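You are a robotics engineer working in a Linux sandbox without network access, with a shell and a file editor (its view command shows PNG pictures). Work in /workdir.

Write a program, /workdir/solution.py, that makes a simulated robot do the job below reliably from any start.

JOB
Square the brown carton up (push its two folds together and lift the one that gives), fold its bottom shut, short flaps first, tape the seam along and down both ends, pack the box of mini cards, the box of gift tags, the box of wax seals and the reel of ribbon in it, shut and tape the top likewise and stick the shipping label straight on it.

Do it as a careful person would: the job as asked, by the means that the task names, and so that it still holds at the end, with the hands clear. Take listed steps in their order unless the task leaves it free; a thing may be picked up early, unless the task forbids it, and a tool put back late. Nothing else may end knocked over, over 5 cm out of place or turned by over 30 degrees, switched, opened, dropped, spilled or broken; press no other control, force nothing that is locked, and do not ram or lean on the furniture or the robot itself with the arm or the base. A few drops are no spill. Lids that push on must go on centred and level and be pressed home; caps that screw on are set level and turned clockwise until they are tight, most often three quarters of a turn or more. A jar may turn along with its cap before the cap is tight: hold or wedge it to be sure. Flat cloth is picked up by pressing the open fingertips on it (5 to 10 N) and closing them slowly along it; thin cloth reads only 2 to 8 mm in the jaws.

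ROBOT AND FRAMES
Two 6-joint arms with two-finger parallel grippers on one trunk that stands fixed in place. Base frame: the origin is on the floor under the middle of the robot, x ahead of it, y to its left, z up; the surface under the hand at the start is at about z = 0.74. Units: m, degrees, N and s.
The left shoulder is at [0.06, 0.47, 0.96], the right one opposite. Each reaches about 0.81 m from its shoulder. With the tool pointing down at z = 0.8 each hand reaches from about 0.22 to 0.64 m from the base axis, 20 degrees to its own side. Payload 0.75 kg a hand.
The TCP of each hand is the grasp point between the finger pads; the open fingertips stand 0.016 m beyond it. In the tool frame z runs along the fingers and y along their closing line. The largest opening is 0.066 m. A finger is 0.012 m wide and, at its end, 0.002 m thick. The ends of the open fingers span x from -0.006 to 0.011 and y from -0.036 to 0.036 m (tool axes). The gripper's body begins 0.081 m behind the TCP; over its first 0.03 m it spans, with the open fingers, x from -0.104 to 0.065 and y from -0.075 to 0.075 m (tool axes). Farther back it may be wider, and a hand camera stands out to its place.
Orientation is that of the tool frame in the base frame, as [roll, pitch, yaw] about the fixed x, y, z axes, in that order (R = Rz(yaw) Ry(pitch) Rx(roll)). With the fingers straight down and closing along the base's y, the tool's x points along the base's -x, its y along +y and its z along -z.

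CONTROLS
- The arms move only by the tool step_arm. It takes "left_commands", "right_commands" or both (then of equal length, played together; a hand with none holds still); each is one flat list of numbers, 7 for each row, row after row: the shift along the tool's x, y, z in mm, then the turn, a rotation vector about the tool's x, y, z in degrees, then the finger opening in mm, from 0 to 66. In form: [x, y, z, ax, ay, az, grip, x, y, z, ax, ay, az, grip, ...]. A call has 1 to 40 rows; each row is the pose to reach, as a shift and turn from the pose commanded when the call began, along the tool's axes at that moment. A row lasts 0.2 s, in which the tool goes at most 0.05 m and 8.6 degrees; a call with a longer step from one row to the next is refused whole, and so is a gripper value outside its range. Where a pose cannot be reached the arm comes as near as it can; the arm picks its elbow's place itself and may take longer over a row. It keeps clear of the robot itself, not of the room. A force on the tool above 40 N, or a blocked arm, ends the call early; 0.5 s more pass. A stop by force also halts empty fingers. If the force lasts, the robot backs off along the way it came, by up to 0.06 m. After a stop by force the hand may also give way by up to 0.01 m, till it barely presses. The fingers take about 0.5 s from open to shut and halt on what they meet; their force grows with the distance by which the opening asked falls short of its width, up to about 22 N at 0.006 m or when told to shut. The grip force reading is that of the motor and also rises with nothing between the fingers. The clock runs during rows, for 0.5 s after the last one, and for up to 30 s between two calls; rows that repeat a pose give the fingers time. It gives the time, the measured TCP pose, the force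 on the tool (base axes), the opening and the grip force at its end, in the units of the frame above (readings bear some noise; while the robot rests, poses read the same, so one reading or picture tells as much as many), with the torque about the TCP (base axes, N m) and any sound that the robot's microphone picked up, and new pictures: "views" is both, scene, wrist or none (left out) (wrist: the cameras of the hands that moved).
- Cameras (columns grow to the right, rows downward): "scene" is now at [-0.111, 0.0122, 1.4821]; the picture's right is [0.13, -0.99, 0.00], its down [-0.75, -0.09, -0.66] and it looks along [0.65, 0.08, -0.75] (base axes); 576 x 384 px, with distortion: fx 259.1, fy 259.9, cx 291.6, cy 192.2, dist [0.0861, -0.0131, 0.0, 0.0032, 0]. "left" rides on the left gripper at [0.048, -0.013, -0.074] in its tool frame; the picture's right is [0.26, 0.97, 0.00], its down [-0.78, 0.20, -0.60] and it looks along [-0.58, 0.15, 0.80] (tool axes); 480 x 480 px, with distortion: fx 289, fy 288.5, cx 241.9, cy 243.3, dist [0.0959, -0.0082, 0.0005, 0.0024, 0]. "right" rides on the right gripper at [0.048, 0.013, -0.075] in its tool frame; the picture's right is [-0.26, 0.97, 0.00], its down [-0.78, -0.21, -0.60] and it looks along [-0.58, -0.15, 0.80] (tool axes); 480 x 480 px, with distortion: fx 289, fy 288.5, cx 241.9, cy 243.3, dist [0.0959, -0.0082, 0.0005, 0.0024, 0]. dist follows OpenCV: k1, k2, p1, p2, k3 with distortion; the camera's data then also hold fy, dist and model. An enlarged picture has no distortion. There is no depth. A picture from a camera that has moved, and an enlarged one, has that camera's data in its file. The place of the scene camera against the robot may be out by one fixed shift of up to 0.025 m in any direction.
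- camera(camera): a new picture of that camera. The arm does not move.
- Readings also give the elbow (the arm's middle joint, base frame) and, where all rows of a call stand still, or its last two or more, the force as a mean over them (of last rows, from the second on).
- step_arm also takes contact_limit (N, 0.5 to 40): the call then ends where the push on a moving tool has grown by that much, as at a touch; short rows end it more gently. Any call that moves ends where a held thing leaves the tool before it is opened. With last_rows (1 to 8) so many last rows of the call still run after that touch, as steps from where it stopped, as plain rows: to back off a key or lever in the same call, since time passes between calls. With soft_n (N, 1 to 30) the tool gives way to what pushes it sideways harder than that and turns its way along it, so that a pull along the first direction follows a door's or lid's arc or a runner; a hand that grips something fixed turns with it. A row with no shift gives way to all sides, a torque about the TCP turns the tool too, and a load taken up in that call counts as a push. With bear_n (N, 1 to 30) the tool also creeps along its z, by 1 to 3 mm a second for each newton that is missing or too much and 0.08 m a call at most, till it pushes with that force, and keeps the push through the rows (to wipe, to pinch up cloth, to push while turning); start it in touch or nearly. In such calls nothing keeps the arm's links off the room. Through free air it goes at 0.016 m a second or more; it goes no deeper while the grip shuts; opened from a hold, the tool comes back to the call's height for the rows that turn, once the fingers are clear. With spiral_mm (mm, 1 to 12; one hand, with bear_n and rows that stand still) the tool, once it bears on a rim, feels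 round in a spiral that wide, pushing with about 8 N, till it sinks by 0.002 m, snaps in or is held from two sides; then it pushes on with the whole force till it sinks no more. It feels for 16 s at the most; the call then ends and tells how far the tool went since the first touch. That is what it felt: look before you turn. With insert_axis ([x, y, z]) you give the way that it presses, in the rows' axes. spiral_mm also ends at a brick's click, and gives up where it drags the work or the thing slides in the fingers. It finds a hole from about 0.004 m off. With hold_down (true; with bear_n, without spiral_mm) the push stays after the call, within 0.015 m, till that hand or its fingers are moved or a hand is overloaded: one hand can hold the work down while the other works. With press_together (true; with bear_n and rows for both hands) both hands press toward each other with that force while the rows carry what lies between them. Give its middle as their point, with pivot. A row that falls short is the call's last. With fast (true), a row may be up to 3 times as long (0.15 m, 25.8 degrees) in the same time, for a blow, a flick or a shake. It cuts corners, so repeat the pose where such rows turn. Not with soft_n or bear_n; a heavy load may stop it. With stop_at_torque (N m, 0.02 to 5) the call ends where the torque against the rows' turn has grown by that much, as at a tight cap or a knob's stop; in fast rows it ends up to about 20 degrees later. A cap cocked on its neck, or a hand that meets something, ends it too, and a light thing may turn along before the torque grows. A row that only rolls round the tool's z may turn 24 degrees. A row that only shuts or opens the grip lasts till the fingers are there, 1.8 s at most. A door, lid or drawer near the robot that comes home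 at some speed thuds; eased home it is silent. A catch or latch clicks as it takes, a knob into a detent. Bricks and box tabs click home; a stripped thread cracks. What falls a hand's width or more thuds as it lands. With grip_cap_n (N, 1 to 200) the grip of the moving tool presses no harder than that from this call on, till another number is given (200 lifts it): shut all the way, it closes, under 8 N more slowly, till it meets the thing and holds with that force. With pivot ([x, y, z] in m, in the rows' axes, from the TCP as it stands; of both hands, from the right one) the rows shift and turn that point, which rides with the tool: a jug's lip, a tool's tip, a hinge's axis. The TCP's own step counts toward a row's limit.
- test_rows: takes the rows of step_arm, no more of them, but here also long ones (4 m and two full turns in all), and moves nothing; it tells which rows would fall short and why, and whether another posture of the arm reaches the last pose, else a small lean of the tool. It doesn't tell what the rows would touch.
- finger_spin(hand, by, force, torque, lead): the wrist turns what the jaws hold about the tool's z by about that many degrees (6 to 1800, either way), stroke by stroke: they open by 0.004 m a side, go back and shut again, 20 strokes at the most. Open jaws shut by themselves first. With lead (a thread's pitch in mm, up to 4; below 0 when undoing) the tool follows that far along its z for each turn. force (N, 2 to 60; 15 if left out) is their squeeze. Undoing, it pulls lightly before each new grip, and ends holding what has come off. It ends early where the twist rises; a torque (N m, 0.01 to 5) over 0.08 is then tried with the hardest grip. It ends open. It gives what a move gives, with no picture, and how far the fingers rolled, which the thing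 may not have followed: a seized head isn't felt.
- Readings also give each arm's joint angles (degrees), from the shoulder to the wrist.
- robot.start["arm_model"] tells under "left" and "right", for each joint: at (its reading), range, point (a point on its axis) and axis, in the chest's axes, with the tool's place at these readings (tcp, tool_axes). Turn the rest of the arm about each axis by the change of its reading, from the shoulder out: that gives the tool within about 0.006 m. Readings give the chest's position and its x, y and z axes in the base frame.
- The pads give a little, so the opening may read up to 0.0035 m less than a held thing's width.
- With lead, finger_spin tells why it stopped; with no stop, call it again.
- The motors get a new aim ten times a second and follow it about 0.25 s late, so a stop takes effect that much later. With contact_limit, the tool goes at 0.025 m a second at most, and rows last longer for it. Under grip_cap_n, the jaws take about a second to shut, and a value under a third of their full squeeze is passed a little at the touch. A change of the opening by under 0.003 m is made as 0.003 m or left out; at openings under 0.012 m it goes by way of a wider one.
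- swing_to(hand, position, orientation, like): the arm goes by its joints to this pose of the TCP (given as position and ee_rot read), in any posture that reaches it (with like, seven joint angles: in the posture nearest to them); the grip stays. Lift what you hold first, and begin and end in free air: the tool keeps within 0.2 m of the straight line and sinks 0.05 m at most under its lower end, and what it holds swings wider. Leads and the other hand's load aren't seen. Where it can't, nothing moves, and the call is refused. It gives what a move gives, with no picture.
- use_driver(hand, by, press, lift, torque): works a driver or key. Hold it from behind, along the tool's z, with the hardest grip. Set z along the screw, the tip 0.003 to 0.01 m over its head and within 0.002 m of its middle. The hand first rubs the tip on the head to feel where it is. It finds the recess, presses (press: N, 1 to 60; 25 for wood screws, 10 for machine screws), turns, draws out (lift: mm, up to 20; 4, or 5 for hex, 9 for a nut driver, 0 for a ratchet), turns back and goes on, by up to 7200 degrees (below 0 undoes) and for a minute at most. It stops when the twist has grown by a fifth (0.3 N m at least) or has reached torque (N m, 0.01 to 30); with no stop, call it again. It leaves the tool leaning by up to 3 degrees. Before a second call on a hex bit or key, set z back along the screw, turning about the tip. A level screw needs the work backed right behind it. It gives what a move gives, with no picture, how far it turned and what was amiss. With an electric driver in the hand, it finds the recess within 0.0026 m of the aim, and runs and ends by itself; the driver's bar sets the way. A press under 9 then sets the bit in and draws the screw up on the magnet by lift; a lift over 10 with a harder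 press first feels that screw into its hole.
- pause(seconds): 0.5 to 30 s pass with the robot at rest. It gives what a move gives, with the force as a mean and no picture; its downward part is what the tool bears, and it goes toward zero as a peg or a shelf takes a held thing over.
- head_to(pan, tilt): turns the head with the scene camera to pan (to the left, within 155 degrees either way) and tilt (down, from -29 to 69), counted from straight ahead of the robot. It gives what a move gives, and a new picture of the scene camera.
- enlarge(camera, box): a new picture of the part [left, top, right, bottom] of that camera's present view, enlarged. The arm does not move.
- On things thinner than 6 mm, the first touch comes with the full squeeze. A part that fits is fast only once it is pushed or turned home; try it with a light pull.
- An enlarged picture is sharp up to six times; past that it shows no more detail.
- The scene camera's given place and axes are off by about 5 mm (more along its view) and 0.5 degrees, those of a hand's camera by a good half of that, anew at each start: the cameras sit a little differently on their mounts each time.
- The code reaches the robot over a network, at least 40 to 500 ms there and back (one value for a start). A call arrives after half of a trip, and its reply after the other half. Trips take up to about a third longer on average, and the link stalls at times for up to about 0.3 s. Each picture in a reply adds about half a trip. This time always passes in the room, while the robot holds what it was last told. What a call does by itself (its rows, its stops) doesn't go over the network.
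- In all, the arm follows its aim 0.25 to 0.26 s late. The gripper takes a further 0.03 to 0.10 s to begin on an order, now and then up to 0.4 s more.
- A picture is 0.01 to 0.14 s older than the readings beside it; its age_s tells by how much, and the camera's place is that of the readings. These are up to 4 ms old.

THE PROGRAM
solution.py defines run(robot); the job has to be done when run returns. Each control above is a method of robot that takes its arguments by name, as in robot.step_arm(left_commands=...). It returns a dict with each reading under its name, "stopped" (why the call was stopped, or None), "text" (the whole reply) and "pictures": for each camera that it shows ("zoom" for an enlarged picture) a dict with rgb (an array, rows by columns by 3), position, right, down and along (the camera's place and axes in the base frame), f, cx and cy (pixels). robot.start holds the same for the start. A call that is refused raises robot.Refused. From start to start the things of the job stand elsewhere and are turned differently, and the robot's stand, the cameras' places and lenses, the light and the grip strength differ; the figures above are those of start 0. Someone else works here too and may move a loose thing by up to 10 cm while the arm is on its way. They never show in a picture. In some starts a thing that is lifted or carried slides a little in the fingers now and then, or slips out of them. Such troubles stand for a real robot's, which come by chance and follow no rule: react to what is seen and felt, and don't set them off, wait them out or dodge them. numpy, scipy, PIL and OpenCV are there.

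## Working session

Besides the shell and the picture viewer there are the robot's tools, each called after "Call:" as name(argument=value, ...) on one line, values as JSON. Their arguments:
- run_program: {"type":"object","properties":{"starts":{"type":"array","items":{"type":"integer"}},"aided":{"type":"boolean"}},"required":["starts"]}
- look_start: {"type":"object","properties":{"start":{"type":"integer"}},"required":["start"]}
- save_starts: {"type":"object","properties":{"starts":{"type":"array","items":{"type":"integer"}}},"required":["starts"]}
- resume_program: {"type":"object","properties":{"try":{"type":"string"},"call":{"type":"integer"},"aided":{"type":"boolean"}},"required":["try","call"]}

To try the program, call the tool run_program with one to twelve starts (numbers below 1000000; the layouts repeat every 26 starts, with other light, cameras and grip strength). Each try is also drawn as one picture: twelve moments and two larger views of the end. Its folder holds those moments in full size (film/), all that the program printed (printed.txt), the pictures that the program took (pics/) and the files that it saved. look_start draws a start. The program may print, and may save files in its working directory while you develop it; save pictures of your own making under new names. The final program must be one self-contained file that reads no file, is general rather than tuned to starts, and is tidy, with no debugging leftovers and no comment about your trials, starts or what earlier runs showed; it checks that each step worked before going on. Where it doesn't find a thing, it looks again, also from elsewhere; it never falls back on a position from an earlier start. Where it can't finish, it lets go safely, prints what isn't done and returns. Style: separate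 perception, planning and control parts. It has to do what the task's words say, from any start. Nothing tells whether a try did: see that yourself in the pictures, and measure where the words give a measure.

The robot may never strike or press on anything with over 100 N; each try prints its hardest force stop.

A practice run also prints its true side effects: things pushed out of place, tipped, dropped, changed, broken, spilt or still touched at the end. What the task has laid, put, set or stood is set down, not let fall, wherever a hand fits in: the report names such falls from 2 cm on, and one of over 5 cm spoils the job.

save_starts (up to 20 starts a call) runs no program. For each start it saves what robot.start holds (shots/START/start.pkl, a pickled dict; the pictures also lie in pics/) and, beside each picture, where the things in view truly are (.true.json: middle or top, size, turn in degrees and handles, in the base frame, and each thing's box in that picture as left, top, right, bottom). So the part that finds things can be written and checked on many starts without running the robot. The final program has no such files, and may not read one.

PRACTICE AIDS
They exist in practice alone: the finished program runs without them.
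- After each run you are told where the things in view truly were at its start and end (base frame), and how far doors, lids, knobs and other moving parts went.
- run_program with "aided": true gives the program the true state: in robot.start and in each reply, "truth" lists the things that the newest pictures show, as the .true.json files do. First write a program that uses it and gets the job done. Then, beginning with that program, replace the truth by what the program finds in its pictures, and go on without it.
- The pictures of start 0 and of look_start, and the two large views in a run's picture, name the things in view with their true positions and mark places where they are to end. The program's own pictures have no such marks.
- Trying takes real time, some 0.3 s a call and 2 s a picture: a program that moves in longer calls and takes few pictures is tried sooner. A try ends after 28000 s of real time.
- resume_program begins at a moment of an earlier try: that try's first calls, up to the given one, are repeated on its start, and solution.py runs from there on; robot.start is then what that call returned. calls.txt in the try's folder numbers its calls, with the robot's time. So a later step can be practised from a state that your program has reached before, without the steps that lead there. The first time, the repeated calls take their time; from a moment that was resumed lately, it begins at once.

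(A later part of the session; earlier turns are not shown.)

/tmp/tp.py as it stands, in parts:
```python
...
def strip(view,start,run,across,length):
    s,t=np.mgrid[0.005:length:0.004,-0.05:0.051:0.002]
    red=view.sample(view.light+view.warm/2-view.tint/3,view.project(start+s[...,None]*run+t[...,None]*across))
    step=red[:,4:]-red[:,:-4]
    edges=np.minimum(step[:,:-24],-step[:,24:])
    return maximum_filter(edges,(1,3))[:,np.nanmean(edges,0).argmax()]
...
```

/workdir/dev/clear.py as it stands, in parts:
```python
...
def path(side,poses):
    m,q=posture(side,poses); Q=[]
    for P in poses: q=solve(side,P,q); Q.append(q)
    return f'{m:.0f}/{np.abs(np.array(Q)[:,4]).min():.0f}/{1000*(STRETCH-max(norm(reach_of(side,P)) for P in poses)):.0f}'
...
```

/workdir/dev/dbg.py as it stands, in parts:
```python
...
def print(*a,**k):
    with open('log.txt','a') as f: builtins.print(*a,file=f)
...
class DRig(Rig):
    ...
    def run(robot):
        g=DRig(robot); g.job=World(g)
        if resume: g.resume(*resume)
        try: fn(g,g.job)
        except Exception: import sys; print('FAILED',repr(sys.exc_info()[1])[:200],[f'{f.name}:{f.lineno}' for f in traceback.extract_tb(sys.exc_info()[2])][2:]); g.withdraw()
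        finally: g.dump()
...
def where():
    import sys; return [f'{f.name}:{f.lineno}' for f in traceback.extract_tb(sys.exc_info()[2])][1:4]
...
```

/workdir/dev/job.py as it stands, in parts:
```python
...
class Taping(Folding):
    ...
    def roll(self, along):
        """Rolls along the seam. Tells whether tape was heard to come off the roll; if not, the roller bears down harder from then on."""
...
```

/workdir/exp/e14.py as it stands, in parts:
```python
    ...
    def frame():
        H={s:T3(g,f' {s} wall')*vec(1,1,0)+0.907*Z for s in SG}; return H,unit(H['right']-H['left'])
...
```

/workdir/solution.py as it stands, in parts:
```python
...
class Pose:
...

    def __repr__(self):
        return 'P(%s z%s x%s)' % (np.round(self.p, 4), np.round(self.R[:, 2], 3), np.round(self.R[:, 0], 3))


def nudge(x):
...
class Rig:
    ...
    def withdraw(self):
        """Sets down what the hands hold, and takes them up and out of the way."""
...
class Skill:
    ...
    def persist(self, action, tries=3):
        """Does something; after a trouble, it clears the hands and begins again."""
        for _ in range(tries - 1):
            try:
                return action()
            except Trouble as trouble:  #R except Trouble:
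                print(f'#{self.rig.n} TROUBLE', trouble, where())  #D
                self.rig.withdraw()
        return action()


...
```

```bash
cd /workdir
cat dev/camera.py; sed -n '1,81p;157,270p' dev/find.py; cat dev/tidy_test.py | head -20; cat dev/undef.py
```

```text
class View:
    """A picture with its camera; light, warm and tint are its colours, counted from the table's white."""

    def __init__(self, picture, white=None):
        self.rgb = np.asarray(picture['rgb'])
        axes = np.column_stack([picture['right'], picture['down'], picture['along']])
        self.pose = Pose(picture['position'], Rotation.from_matrix(axes).as_matrix())
        self.K = np.array([[picture['f'], 0, picture['cx']], [0, picture.get('fy', picture['f']), picture['cy']], [0, 0, 1]])
        self.dist = np.array(picture.get('dist', np.zeros(5)), float)
        r, g, b = cv2.split(np.log(cv2.GaussianBlur(self.rgb.astype(np.float32), (0, 0), 0.7) + 3))
        self.colours = np.dstack([(r + g + b) / 3, r - b, g - (r + b) / 2])
        self.white = self.table_white() if white is None else white
        self.colours -= self.white
        self.light, self.warm, self.tint = cv2.split(self.colours)

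    def table_white(self):
        grid = np.stack(np.meshgrid(np.linspace(0.28, 0.7, 40), np.linspace(-0.45, 0.45, 60), [TABLE]), -1)
        seen = self.sample(self.colours, self.project(grid.reshape(-1, 3)))
        seen = seen[np.isfinite(seen[:, 0])]
        return np.median(seen[seen[:, 0] >= np.percentile(seen[:, 0], 60)], 0) if len(seen) > 20 else np.float32([5.3, 0, 0])

    @staticmethod
    def sample(image, pixels):
        px = np.asarray(pixels, np.float32)
        where = (px[..., 1].ravel(), px[..., 0].ravel())
        planes = [map_coordinates(p, where, order=1, cval=np.nan) for p in np.moveaxis(np.atleast_3d(image), 2, 0)]
        return np.stack(planes, -1).reshape(px.shape[:-1] + image.shape[2:])

    def project(self, points):
        P = self.pose.inv() @ np.asarray(points, float)
        depth = np.maximum(P[..., 2], 1e-4)
        x, y = P[..., 0] / depth, P[..., 1] / depth
        k1, k2, p1, p2, k3 = self.dist
        r2 = np.minimum(x * x + y * y, 4.0)
        gain = 1 + r2 * (k1 + r2 * (k2 + r2 * k3))
        u = x * gain + 2 * p1 * x * y + p2 * (r2 + 2 * x * x)
        v = y * gain + p1 * (r2 + 2 * y * y) + 2 * p2 * x * y
        return np.stack([self.K[0, 0] * u + self.K[0, 2], self.K[1, 1] * v + self.K[1, 2]], -1)

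    def rays(self, pixels):
        px = np.asarray(pixels, float)
        xy = cv2.undistortPoints(px.reshape(-1, 1, 2), self.K, self.dist).reshape(-1, 2)
        d = np.column_stack([xy, np.ones(len(xy))]) @ self.pose.R.T
        return (d / np.linalg.norm(d, axis=1, keepdims=True)).reshape(px.shape[:-1] + (3,))

    def on_plane(self, pixels, point, normal=Z):
        d = self.rays(pixels)
        return self.pose.p + d * (((point - self.pose.p) @ normal) / (d @ normal))[..., None]

    def at_height(self, pixels, z):
        return self.on_plane(pixels, z * Z)

    def scale(self, points):
        """Pixels to the metre at these points."""
        return self.K[0, 0] / np.maximum((np.asarray(points) - self.pose.p) @ self.pose.R[:, 2], 0.02)


def card_like(colours):
    """How much each colour looks like brown card or the tape on it, from 0 to 1."""
    light, warm, tint = np.moveaxis(np.nan_to_num(colours), -1, 0)
    return ramp(warm, 0.12, 0.40) * ramp(np.abs(tint - 0.03), 0.16, 0.10) * ramp(light, -2.0, -1.6)


def table_like(colours):
    light, warm, tint = np.moveaxis(np.nan_to_num(colours, nan=-2), -1, 0)
    return ramp(np.abs(warm), 0.25, 0.12) * ramp(np.abs(tint), 0.12, 0.06) * ramp(light, -0.7, -0.4)


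def hue_like(colours, hue, strength):
    """How much each colour is of this hue (degrees; red-brown 0, green 90, blue 180) and at least about this strong."""
    light, warm, tint = np.moveaxis(np.nan_to_num(colours), -1, 0)
    off = np.abs(wrap(np.degrees(np.arctan2(1.155 * tint, warm)) - hue))
    return ramp(np.hypot(warm, 1.155 * tint), 0.5 * strength, 1.5 * strength) * ramp(off, 24, 14) * ramp(light, -2.2, -1.8)


GOODS = {  # size, inset of the top's coloured border, hue, least colour strength
    'box of mini cards': (vec(0.095, 0.056, 0.034), 0.0078, 27, 0.16),
    'box of gift tags': (vec(0.085, 0.046, 0.028), 0.0065, -54, 0.12),
    'box of wax seals': (vec(0.060, 0.050, 0.030), 0.0060, 178, 0.16),
    'reel of ribbon': (vec(0.054, 0.054, 0.028), 0.0035, -36, 0.55)}
REEL = 'reel of ribbon'
ROLL, HANDLE, ROLLER = vec(0.036, 0.0075, 0), vec(-0.089, -0.019, 0), vec(0.1415, -0.0505, 0)
GUN_HEIGHT, FEEDER_TOP = TABLE + 0.029, TABLE + 0.075


def ground_map(view, z, step, middle=(0.52, 0.0), half=(0.34, 0.66)):
    """The view as a map of the plane at height z: its points and their colours."""
    xs, ys = (m + np.arange(-h, h, step) for m, h in zip(middle, half))
    grid = np.stack(np.meshgrid(xs, ys, [z], indexing='ij'), -1)[:, :, 0]
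    return grid, view.sample(view.colours, view.project(grid))


def bare_table(view):
    """A function that tells how far points lie inside the bare part of the table's top."""
    grid, colours = ground_map(view, TABLE, 0.004)
    _, labels, stats, _ = cv2.connectedComponentsWithStats(np.uint8(table_like(colours) > 0.3), connectivity=4)
    inside = 0.004 * cv2.distanceTransform(np.uint8(labels == 1 + stats[1:, cv2.CC_STAT_AREA].argmax()), cv2.DIST_L2, 3)
    return lambda points: map_coordinates(inside, ((points - grid[0, 0])[:, :2] / 0.004).T, order=1)


def oblong(length, width):
    return lambda x, y: np.maximum(np.abs(x) - length / 2, np.abs(y) - width / 2)


def disc(radius):
    return lambda x, y: np.hypot(x, y) - radius


def best_match(grid, likeness, shape, ring, turns):
    """Where on a map a shape stands out most from the ring round it: the score and the pose."""
    step = grid[1, 0, 0] - grid[0, 0, 0]
    n = int(np.hypot(1 - shape(1.0, 0.0) + ring, 1 - shape(0.0, 1.0) + ring) / step) + 1
    x, y = np.mgrid[-n:n + 1, -n:n + 1] * step
    found = []
    for turn in turns:
        out = shape(x * cos(turn) + y * sin(turn), y * cos(turn) - x * sin(turn))
        inside = ramp(out, step / 2, -step / 2)
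        around = (1 - inside) * ramp(out, ring + step / 2, ring - step / 2)
        inside = inside * (out > -1.5 * ring)
        score = cv2.filter2D(likeness.astype(np.float32), -1, inside / inside.sum() - around / around.sum(),
                             borderType=cv2.BORDER_REPLICATE)
        at = np.unravel_index(score.argmax(), score.shape)
        found.append((score[at], level(*grid[at], turn)))
    return max(found, key=lambda f: f[0])


def find_shape(view, z, likeness, shape, ring, turns, near=None):
    """A coarse search of the table, or of the place near, and a fine one."""
    area = {} if near is None else dict(middle=near[:2], half=(0.17, 0.17))
    grid, colours = ground_map(view, z, 0.002, **area)
    _, pose = best_match(grid, likeness(colours), shape, ring, turns)
    grid, colours = ground_map(view, z, 0.0007, pose.p[:2], (0.075, 0.075))
    return best_match(grid, likeness(colours), shape, ring, yaw_of(pose) + np.arange(-4, 4.1, 1.0) if len(turns) > 1 else turns)


def find_good(view, name, floor=TABLE, near=None):
    """The score and the pose of the middle of a good's top."""
    size, border, hue, strength = GOODS[name]
    if name == REEL:
        return find_shape(view, floor + size[2], lambda c: hue_like(c, hue, strength), disc(size[0] / 2 - border), border, [0], near)
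    return find_shape(view, floor + size[2], lambda c: -hue_like(c, hue, strength), oblong(*(size[:2] - 2 * border)), border,
                      np.arange(-90, 90, 6.0), near)


def find_label(view, near=None):
    """The score and the pose of the white label on its dark feeder, with x pointing from its free end to the other."""
    return max((find_shape(view, FEEDER_TOP, lambda c: ramp(np.nan_to_num(c[..., 0], nan=grey), grey - 0.15, grey + 0.15),
                           oblong(0.1, 0.06), 0.016 if near is None else 0.004, np.arange(-50, 51, 5.0), near)
                for grey in (-0.4, -0.7, -1.0)), key=lambda f: f[0])


def find_stuck_label(view, rim):
    """The score and the pose of the label on top of the shut carton."""
    return find_shape(view, rim.p[2] + CARD, lambda c: -card_like(c), oblong(0.1, 0.06), 0.004, yaw_of(rim) + np.arange(-24, 25, 4.0), rim.p)



def find_flat(view):
    """Middle and direction of the flat carton, to half a turn, or None."""
    grid, colours = ground_map(view, TABLE + 0.008, 0.006)
    score, pose = best_match(grid, card_like(colours) - table_like(colours), oblong(LONG + SHORT, DEEP + 2 * FLAP), 0.03,
                             np.arange(-90, 90, 5.0))
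    return vec(*pose.p[:2], yaw_of(pose)) if score > 1.0 else None


def fit_flat(view, place):
    """Refines the flat carton's place, and tells its two ends apart by the slots between the upper flaps."""
    def build(x):
        return flat_carton(*x).faces()

    def slots(x):
        across = np.concatenate([np.linspace(0.06, 0.11, 12), -np.linspace(0.06, 0.11, 12)])
        points = np.stack(np.meshgrid((SHORT - LONG) / 2 + np.linspace(-0.014, 0.014, 29), across, [0]), -1)[:, :, 0]
        light = view.sample(view.light, view.project(level(x[0], x[1], TABLE + 0.009, x[2]) @ points))
        return np.nanmedian(np.nanmedian(light, 1) - np.nanmin(light, 1))

    fits = [fit_faces([view], build, place + vec(0, 0, turn), (0.02, 0.02, 6)) for turn in (0, 180)]
    x, share = max(fits, key=lambda fit: slots(fit[0]))
    return vec(x[0], x[1], wrap(x[2])), share


def sight_flat(view, place):
    """Pairs points on the flat carton's edges, in its own frame, with the edges in a picture from an uncertain place."""
    carton = flat_carton(*place)

    def build(x):
        move = Pose(view.pose.p) @ nudge(x) @ Pose(-view.pose.p)
        return Carton(move @ carton.pose, carton.corner).faces()

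    fits = [fit_faces([view], build, np.zeros(6), (0.02, 0.02, 0.02, 5, 5, 5), reaches)
            for reaches in ((0.04, 0.025, 0.015, 0.008, 0.004, 0.003), (0.02, 0.012, 0.007, 0.004, 0.003))]
    x, share = max(fits, key=lambda fit: fit[1])
    use, normal, px, weight, scale = match_edges(view, build(x), 0.003)
    keep = weight > 0.2
    if share < 0.45 or keep.sum() < 30:
        return None
    return rim(Carton(Pose(np.zeros(3)), carton.corner).faces())[0][use][keep], normal[keep] / scale[keep, None], px[keep]


class Calibration:
    """The errors of the joints' zeros and of the cameras' mounts."""

    def __init__(self):
        self.zero = {s: np.zeros(6) for s in SIDES}
        self.mount = {camera: np.zeros(6) for camera in SIDES + ('scene',)}

    def correction(self, side, q):
        """The move from where a hand is read to where it is."""
        return chain(side, q + self.zero[side])[2] @ chain(side, q)[2].inv()

    def camera(self, name, pose, q):
        pose = pose @ nudge(self.mount[name])
        return self.correction(name, q) @ pose if name in SIDES else pose

    def fit(self, sights, place):
        """Sights are (camera, view, joints, edge pairs) of the flat carton. Returns its place and the typical miss."""
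        zero, mount = vec(1.0, 0.5, 0.5, 3, 1.2, 3), vec(0.002, 0.002, 0.005, 0.3, 0.3, 0.3)
        spread = np.concatenate([zero, zero, mount, mount, (0.015, 0.015, 0.015, 0.5, 0.5, 0.5, 0.05, 0.05, 5)])

        def misses(x):
            values = x * spread
            self.zero = dict(zip(SIDES, values[:12].reshape(2, 6)))
            self.mount = dict(zip(SIDES + ('scene',), values[12:30].reshape(3, 6)))
            carton, parts = flat_carton(*(place + values[30:])).pose, []
            for name, view, q, (points, normal, px) in sights:
                seen = view.pose @ self.camera(name, view.pose, q).inv() @ carton
                parts.append(((view.project(seen @ points) - px) * normal).sum(1) / 0.002)
            return np.concatenate(parts + [x])

        x = least_squares(misses, np.zeros(len(spread)), loss='soft_l1', f_scale=0.6, diff_step=None, max_nfev=25).x
        return place + (x * spread)[30:], 0.002 * np.median(np.abs(misses(x)[:-len(x)]))


def lying_carton(x, y, yaw, corner):
    """The opened carton lying on its front wall, whose middle is at x, y."""
    way = heading(yaw)
    middle = vec(x, y, TABLE + CARD) + SHORT / 2 * (cos(corner) * way + sin(corner) * Z)
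    return Carton(Pose(middle, np.column_stack([way, -Z, np.cross(Z, way)])), corner)


def search_faces(view, build, start):
    """The start with the x, y and yaw nearby at which the faces of build cover most of what looks like card."""
    card = card_like(view.colours) - 0.5
    card[int(view.project(vec(0.25, 0, TABLE))[1]):] = 0

    def cover(x):
        faces, mask = build(x), np.zeros(card.shape, np.uint8)
        for corners in view.project(faces[:, :1] + np.array([(0, 0), (1, 0), (1, 1), (0, 1)]) @ faces[:, 1:]):
            cv2.fillConvexPoly(mask, np.int32(corners.round()), 1)
        return card[mask > 0].sum()

    x = np.array(start, float)
    for shift, turn, count in ((0.13, 45, 11), (0.02, 10, 5)):
        x = max((x + np.r_[step, np.zeros(len(x) - 3)] for step in itertools.product(*[np.linspace(-d, d, count) for d in (shift, shift, turn)])), key=cover)
    return x


def rim_of(place, upright):
    """The frame of the upper rim of the carton, which stands on its shut bottom or else upside down on its open flaps."""
    return level(place[0], place[1], TABLE + DEEP + (CARD if upright else 0.0705), place[2])


def standing_carton(upright, x, y, yaw, corner, *flaps):
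    """The standing carton, with the angles of its upper four flaps."""
    return Carton(rim_of((x, y, yaw), upright).shifted(-DEEP / 2 * Z), corner, [90 * upright] * 4, flaps)


exec(open('/workdir/dev/maps.py').read().split("if __name__")[0])
import time
from multiprocessing import Pool
def sim(s):
    T=LAY[s]; im=base(s); o=[]
    goods={n:level(t[0],t[1],TABLE+GOODS[n][0][2],t[2]) for n,t in zip(GOODS,T['goods'])}
    tools=tool_blocks(level(T['G'][0],T['G'][1],0,T['G'][2]),level(T['L'][0],T['L'][1],0,T['L'][2]+90))
    t=layout(s).get('pack of tissue paper'); tis=block(level(*t['centre'],t['yaw']) if t else level(0.5,{0:.41,6:.46,7:.51,16:.47}.get(s,max(0.38,max(g[1] for g in T['goods'])+0.12)),0,0),0.26,0.13,0.016)
    place=vec(*T['C'])
    if s==11: place[2]=wrap(place[2]+180)
    def bare_for(extra):
        B=[tis]+extra+[good_block(n,t) for n,t in goods.items()]+tools
        return lambda P: np.minimum(np.minimum(gaps(P,B),P[:,0]-(0.285 if s==9 else 0.235)),(tis[0].p[1]+0.065)-P[:,1])
    def do(n,r,col):
        kind,m=r
        new=m[2]@grasp(*m[1]).inv() if kind=='carry' else goods[n].shifted(m[1][-1].p-m[1][0].p)
        o.append(f"{kind}-{n.split()[-1]}-{m[0][0]}{m[1][1] if kind=='carry' else ''}")
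        cv2.line(im,px(goods[n].p),px(new.p),col); goods[n]=new; rect(im,new,*GOODS[n][0][:2],col)
    t0=time.time(); left=set()
    for k in range(14):
import ast,sys,builtins
src=open(sys.argv[1] if len(sys.argv)>1 else '/workdir/solution.py').read(); t=ast.parse(src)
d=set(dir(builtins)); used={}
for n in ast.walk(t):
    if isinstance(n,(ast.FunctionDef,ast.ClassDef)): d.add(n.name)
    elif isinstance(n,ast.Name):
        if isinstance(n.ctx,ast.Store): d.add(n.id)
        else: used[n.id]=used.get(n.id,0)+1
    elif isinstance(n,ast.arg): d.add(n.arg)
    elif isinstance(n,(ast.Import,ast.ImportFrom)): d|={(a.asname or a.name).split('.')[0] for a in n.names}
    elif isinstance(n,ast.ExceptHandler) and n.name: d.add(n.name)
print('undefined',sorted(set(used)-d))
attrs={n.attr for n in ast.walk(t) if isinstance(n,ast.Attribute)}
if len(sys.argv)>2:
    top=[x.id for n in t.body if isinstance(n,ast.Assign) for tg in n.targets for x in ast.walk(tg) if isinstance(x,ast.Name)]
    print('unused',[n.name for n in ast.walk(t) if isinstance(n,(ast.FunctionDef,ast.ClassDef)) and n.name not in used and n.name not in attrs and not n.name.startswith('__')]+[x for x in top if x not in used])
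```

```bash
cd /workdir && cat > dev/final.py <<'E'
"""Builds the final solution.py from the modules, without the debugging lines."""
import re,subprocess
def module(name):
    out=[]
    for line in open(f'/workdir/dev/{name}.py').read().split('\n'):
        if line.rstrip().endswith('#D'): continue
        m=re.match(r'(\s*).*#R (.*)',line)
        out.append(m.group(1)+m.group(2) if m else line)
    return '\n'.join(out).strip('\n')
def head(title): return '# '+'-'*118+'\n# '+title+'\n# '+'-'*118
DOC='''"""Squares up a flat carton, tapes its bottom, packs four goods in it, tapes its top and labels it.

The file has four parts: geometry, perception (from pictures to poses), planning (from poses to the hands' ways) and
control (the arms' moves and the steps of the job). Units are metres and degrees, in the robot's base frame.
"""'''
base=module('base'); imports,base=base.split('\n\nX, Y, Z',1); base='X, Y, Z'+base
parts=[DOC+'\n'+imports,head('Geometry')+'\n\n'+base,head('Perception'),*map(module,('camera','shapes','find','eyes','world')),
       head('Planning')+'\n\n'+module('plan'),head('Control'),module('motion'),module('job')]
src='\n\n\n'.join(parts)+'\n'
open('/workdir/solution.py','w').write(src)
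subprocess.run('python3 -m py_compile solution.py; python3 dev/undef.py solution.py all',shell=True,cwd='/workdir')
print(len(src.split('\n')),'lines;',sum(len(l)>140 for l in src.split('\n')),'over 140;',sum(len(l)>130 for l in src.split('\n')),'over 130')
E
python3 - <<'E'
import sys; sys.path.insert(0,'/workdir/dev'); from ed import *
sub(J,'''            except Trouble as trouble:  #R except Trouble:
                print(f'#{self.rig.n} TROUBLE', trouble, where())  #D
''','''            except Trouble as trouble:
                print(f'#{self.rig.n} TROUBLE', trouble, where())  #R print('Trying again, as %s.' % trouble)
''')
sub(J,'''        except Trouble as trouble:
            rig.withdraw()
            print('Stopped, as %s. Not done: %s.' % (trouble, ', '.join(name for name, _ in todo)))
            return
        del todo[0]''','''        except Exception as trouble:
            rig.withdraw()
            print('Stopped (%s). Not done: %s.' % (trouble, ', '.join(name for name, _ in todo)))
            return
        del todo[0]
    print('The carton is packed, taped and labelled.')''')
sub(B,'''
    def __repr__(self):
        return 'P(%s z%s x%s)' % (np.round(self.p, 4), np.round(self.R[:, 2], 3), np.round(self.R[:, 0], 3))
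''','')
E
cat >> dev/dbg.py <<'E'
Pose.__repr__=lambda self:'P(%s z%s x%s)' % (np.round(self.p, 4), np.round(self.R[:, 2], 3), np.round(self.R[:, 0], 3))
E
python3 dev/final.py; awk 'length>140{print FILENAME":"FNR": "$0}' dev/{base,camera,shapes,find,eyes,world,plan,motion,job}.py | grep -v '#D$'
```

```text
undefined []
unused ['at_height']
2098 lines; 16 over 140; 39 over 130
dev/find.py:79:     return find_shape(view, rim.p[2] + CARD, lambda c: -card_like(c), oblong(0.1, 0.06), 0.004, yaw_of(rim) + np.arange(-24, 25, 4.0), rim.p)
dev/find.py:254:         x = max((x + np.r_[step, np.zeros(len(x) - 3)] for step in itertools.product(*[np.linspace(-d, d, count) for d in (shift, shift, turn)])), key=cover)
dev/world.py:20:         """The numbers of the carton that build makes, fitted from the best of the starts; another than the first has to be better by favour.
dev/world.py:111:         spots = [np.clip(top.p, (0.5, -0.2, TABLE), (0.6, 0.25, TABLE)) for name, top in self.goods.items() if top and found[name][0] < 0.55]
dev/plan.py:100:     options = [rim @ tip_at(vec(SIGN[side] * (LONG / 2 - 0.008), -0.012 * way, up - CARD), tool_axes(vec(0, -way * sin(3), -cos(3)), x=way * Y))
dev/plan.py:168:         come, leave = ([wall_pose(axle, s, span / 2 + gap, *angles).shifted(up * Z) for gap, up in ((wide, 0.12), (wide - 0.01, 0.04), (0.016, 0))]
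dev/plan.py:186:     return wall_ways({s: [(level(*rim.p[:2], TABLE + height, yaw_of(rim)), 10, 0, roll * SIGN[s]) for height, roll in steps] for s in SIDES}, LONG)
dev/plan.py:339:         for x, y, turn in itertools.product(np.arange(0.25, 0.61, 0.015), np.arange(-0.3, 0.5, 0.015), range(-90, 90, 30)) if self.holds else ():
dev/plan.py:346:             end = next(((side, hold, pose) for side, hold, pose in ends if norm(reach_of(side, pose)) < 0.58 and abs(solve(side, pose)[5]) < 110
dev/plan.py:384:                                                    block(front @ Pose(-0.14 * X), 0.08, 0.11, 0.1), block(front @ Pose(vec(-0.18, -0.01, 0)), 0.16, 0.06, 0.1),
dev/plan.py:407:             options.append((effort + 20 * tight + sum(0.6 + 3 * ramp(goods[name].p[1], 0.1, 0) for name in moved) + 0.15 * off @ off, way, moved))
dev/plan.py:417:     return {s: pressing(s, [vec(*place[:2], TABLE + 0.0115) - SIGN[s] * 0.1 * heading(90 + place[2] - middle) for place in way]) for s in SIDES}
dev/job.py:122:             awkward = [name for name, top in world.goods.items() if name not in stuck and not packing_grasp(name, top, [DECK] + world.tools)]
dev/job.py:464:         rig.go({'left': [hold_pose(rim, 0.045, 0, 0.02), hold_pose(rim, 0.03, 0.06, 0.03, -70), hold_pose(rim, 0, 0.055, 0.02, -75)]}, speed=0.08)
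dev/job.py:473:         self.roller_to((0.11, 0.018, 20), (0.118, 0.018, 45), (0.128, 0.014, 70, 0, turn), (0.126, -0.002, 70, 0, turn), speed=0.04, spin=20)
dev/job.py:605:         high, before, *out = (label_pinch(label, *step, pitch) for step in ((-0.12, 0.12), (-0.08, 0.012), (-0.075, 0.01), (-0.13, 0.04), (-0.15, 0.13)))
```

```bash
cd /workdir && ls && wc -l solution.py dev/*.py && grep -n "at_height\|on_plane\|diff_step" dev/*.py
```

```text
__pycache__
dev
exp
old
out
pics
runs
shots
solution.py
start0
  2097 solution.py
   197 dev/base.py
    75 dev/camera.py
    48 dev/clear.py
    10 dev/crop.py
   152 dev/dbg.py
    54 dev/dry.py
     8 dev/ed.py
    26 dev/eyes.py
     8 dev/far.py
    22 dev/final.py
   267 dev/find.py
    72 dev/geo.py
    23 dev/gunrep.py
   686 dev/job.py
    19 dev/maps.py
    24 dev/mm.py
    15 dev/montage.py
   170 dev/motion.py
   450 dev/plan.py
   108 dev/shapes.py
    48 dev/tidy_test.py
    12 dev/tips.py
    45 dev/tools.py
    16 dev/undef.py
    10 dev/walls.py
   125 dev/world.py
  4787 total
dev/camera.py:46:    def on_plane(self, pixels, point, normal=Z):
dev/camera.py:50:    def at_height(self, pixels, z):
dev/camera.py:51:        return self.on_plane(pixels, z * Z)
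dev/find.py:230:        x = least_squares(misses, np.zeros(len(spread)), loss='soft_l1', f_scale=0.6, diff_step=None, max_nfev=25).x
```

```bash
cd /workdir && sed -n 36,60p dev/camera.py; awk 'length>140 {print FILENAME":"FNR": "$0}' dev/base.py dev/camera.py dev/shapes.py dev/find.py dev/eyes.py dev/world.py dev/plan.py dev/motion.py dev/job.py; grep -n -A4 "def packing_grasp" dev/plan.py; cat dev/final.py
```

```text
        u = x * gain + 2 * p1 * x * y + p2 * (r2 + 2 * x * x)
        v = y * gain + p1 * (r2 + 2 * y * y) + 2 * p2 * x * y
        return np.stack([self.K[0, 0] * u + self.K[0, 2], self.K[1, 1] * v + self.K[1, 2]], -1)

    def rays(self, pixels):
        px = np.asarray(pixels, float)
        xy = cv2.undistortPoints(px.reshape(-1, 1, 2), self.K, self.dist).reshape(-1, 2)
        d = np.column_stack([xy, np.ones(len(xy))]) @ self.pose.R.T
        return (d / np.linalg.norm(d, axis=1, keepdims=True)).reshape(px.shape[:-1] + (3,))

    def on_plane(self, pixels, point, normal=Z):
        d = self.rays(pixels)
        return self.pose.p + d * (((point - self.pose.p) @ normal) / (d @ normal))[..., None]

    def at_height(self, pixels, z):
        return self.on_plane(pixels, z * Z)

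    def scale(self, points):
        """Pixels to the metre at these points."""
        return self.K[0, 0] / np.maximum((np.asarray(points) - self.pose.p) @ self.pose.R[:, 2], 0.02)


def card_like(colours):
    """How much each colour looks like brown card or the tape on it, from 0 to 1."""
    light, warm, tint = np.moveaxis(np.nan_to_num(colours), -1, 0)
dev/find.py:79:     return find_shape(view, rim.p[2] + CARD, lambda c: -card_like(c), oblong(0.1, 0.06), 0.004, yaw_of(rim) + np.arange(-24, 25, 4.0), rim.p)
dev/find.py:254:         x = max((x + np.r_[step, np.zeros(len(x) - 3)] for step in itertools.product(*[np.linspace(-d, d, count) for d in (shift, shift, turn)])), key=cover)
dev/world.py:20:         """The numbers of the carton that build makes, fitted from the best of the starts; another than the first has to be better by favour.
dev/world.py:111:         spots = [np.clip(top.p, (0.5, -0.2, TABLE), (0.6, 0.25, TABLE)) for name, top in self.goods.items() if top and found[name][0] < 0.55]
dev/plan.py:100:     options = [rim @ tip_at(vec(SIGN[side] * (LONG / 2 - 0.008), -0.012 * way, up - CARD), tool_axes(vec(0, -way * sin(3), -cos(3)), x=way * Y))
dev/plan.py:168:         come, leave = ([wall_pose(axle, s, span / 2 + gap, *angles).shifted(up * Z) for gap, up in ((wide, 0.12), (wide - 0.01, 0.04), (0.016, 0))]
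dev/plan.py:186:     return wall_ways({s: [(level(*rim.p[:2], TABLE + height, yaw_of(rim)), 10, 0, roll * SIGN[s]) for height, roll in steps] for s in SIDES}, LONG)
dev/plan.py:339:         for x, y, turn in itertools.product(np.arange(0.25, 0.61, 0.015), np.arange(-0.3, 0.5, 0.015), range(-90, 90, 30)) if self.holds else ():
dev/plan.py:346:             end = next(((side, hold, pose) for side, hold, pose in ends if norm(reach_of(side, pose)) < 0.58 and abs(solve(side, pose)[5]) < 110
dev/plan.py:384:                                                    block(front @ Pose(-0.14 * X), 0.08, 0.11, 0.1), block(front @ Pose(vec(-0.18, -0.01, 0)), 0.16, 0.06, 0.1),
dev/plan.py:407:             options.append((effort + 20 * tight + sum(0.6 + 3 * ramp(goods[name].p[1], 0.1, 0) for name in moved) + 0.15 * off @ off, way, moved))
dev/plan.py:417:     return {s: pressing(s, [vec(*place[:2], TABLE + 0.0115) - SIGN[s] * 0.1 * heading(90 + place[2] - middle) for place in way]) for s in SIDES}
dev/job.py:122:             awkward = [name for name, top in world.goods.items() if name not in stuck and not packing_grasp(name, top, [DECK] + world.tools)]
dev/job.py:172:             print('    sweep', round(angle), mm(self.radius), mm(radius_of(self.world.front, self.rig.pose('right'))), self.rig.force('right'))  #D
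dev/job.py:464:         rig.go({'left': [hold_pose(rim, 0.045, 0, 0.02), hold_pose(rim, 0.03, 0.06, 0.03, -70), hold_pose(rim, 0, 0.055, 0.02, -75)]}, speed=0.08)
dev/job.py:473:         self.roller_to((0.11, 0.018, 20), (0.118, 0.018, 45), (0.128, 0.014, 70, 0, turn), (0.126, -0.002, 70, 0, turn), speed=0.04, spin=20)
dev/job.py:605:         high, before, *out = (label_pinch(label, *step, pitch) for step in ((-0.12, 0.12), (-0.08, 0.012), (-0.075, 0.01), (-0.13, 0.04), (-0.15, 0.13)))
302:def packing_grasp(name, top, blocks, rim=level(*PACKING_SITE[:2], 0, PACKING_SITE[2])):
303-    """The hand and hold for a good that also suit the carton's inside, or None."""
304-    return next(grasps(name, top, blocks + open_carton_blocks(rim), packing_leans(name)), None)
305-
306-
"""Builds the final solution.py from the modules, without the debugging lines."""
import re,subprocess
def module(name):
    out=[]
    for line in open(f'/workdir/dev/{name}.py').read().split('\n'):
        if line.rstrip().endswith('#D'): continue
        m=re.match(r'(\s*).*#R (.*)',line)
        out.append(m.group(1)+m.group(2) if m else line)
    return '\n'.join(out).strip('\n')
def head(title): return '# '+'-'*118+'\n# '+title+'\n# '+'-'*118
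DOC='''"""Squares up a flat carton, tapes its bottom, packs four goods in it, tapes its top and labels it.

The file has four parts: geometry, perception (from pictures to poses), planning (from poses to the hands' ways) and
control (the arms' moves and the steps of the job). Units are metres and degrees, in the robot's base frame.
"""'''
base=module('base'); imports,base=base.split('\n\nX, Y, Z',1); base='X, Y, Z'+base
parts=[DOC+'\n'+imports,head('Geometry')+'\n\n'+base,head('Perception'),*map(module,('camera','shapes','find','eyes','world')),
       head('Planning')+'\n\n'+module('plan'),head('Control'),module('motion'),module('job')]
src='\n\n\n'.join(parts)+'\n'
open('/workdir/solution.py','w').write(src)
subprocess.run('python3 -m py_compile solution.py; python3 dev/undef.py solution.py all',shell=True,cwd='/workdir')
print(len(src.split('\n')),'lines;',sum(len(l)>140 for l in src.split('\n')),'over 140;',sum(len(l)>130 for l in src.split('\n')),'over 130')
```

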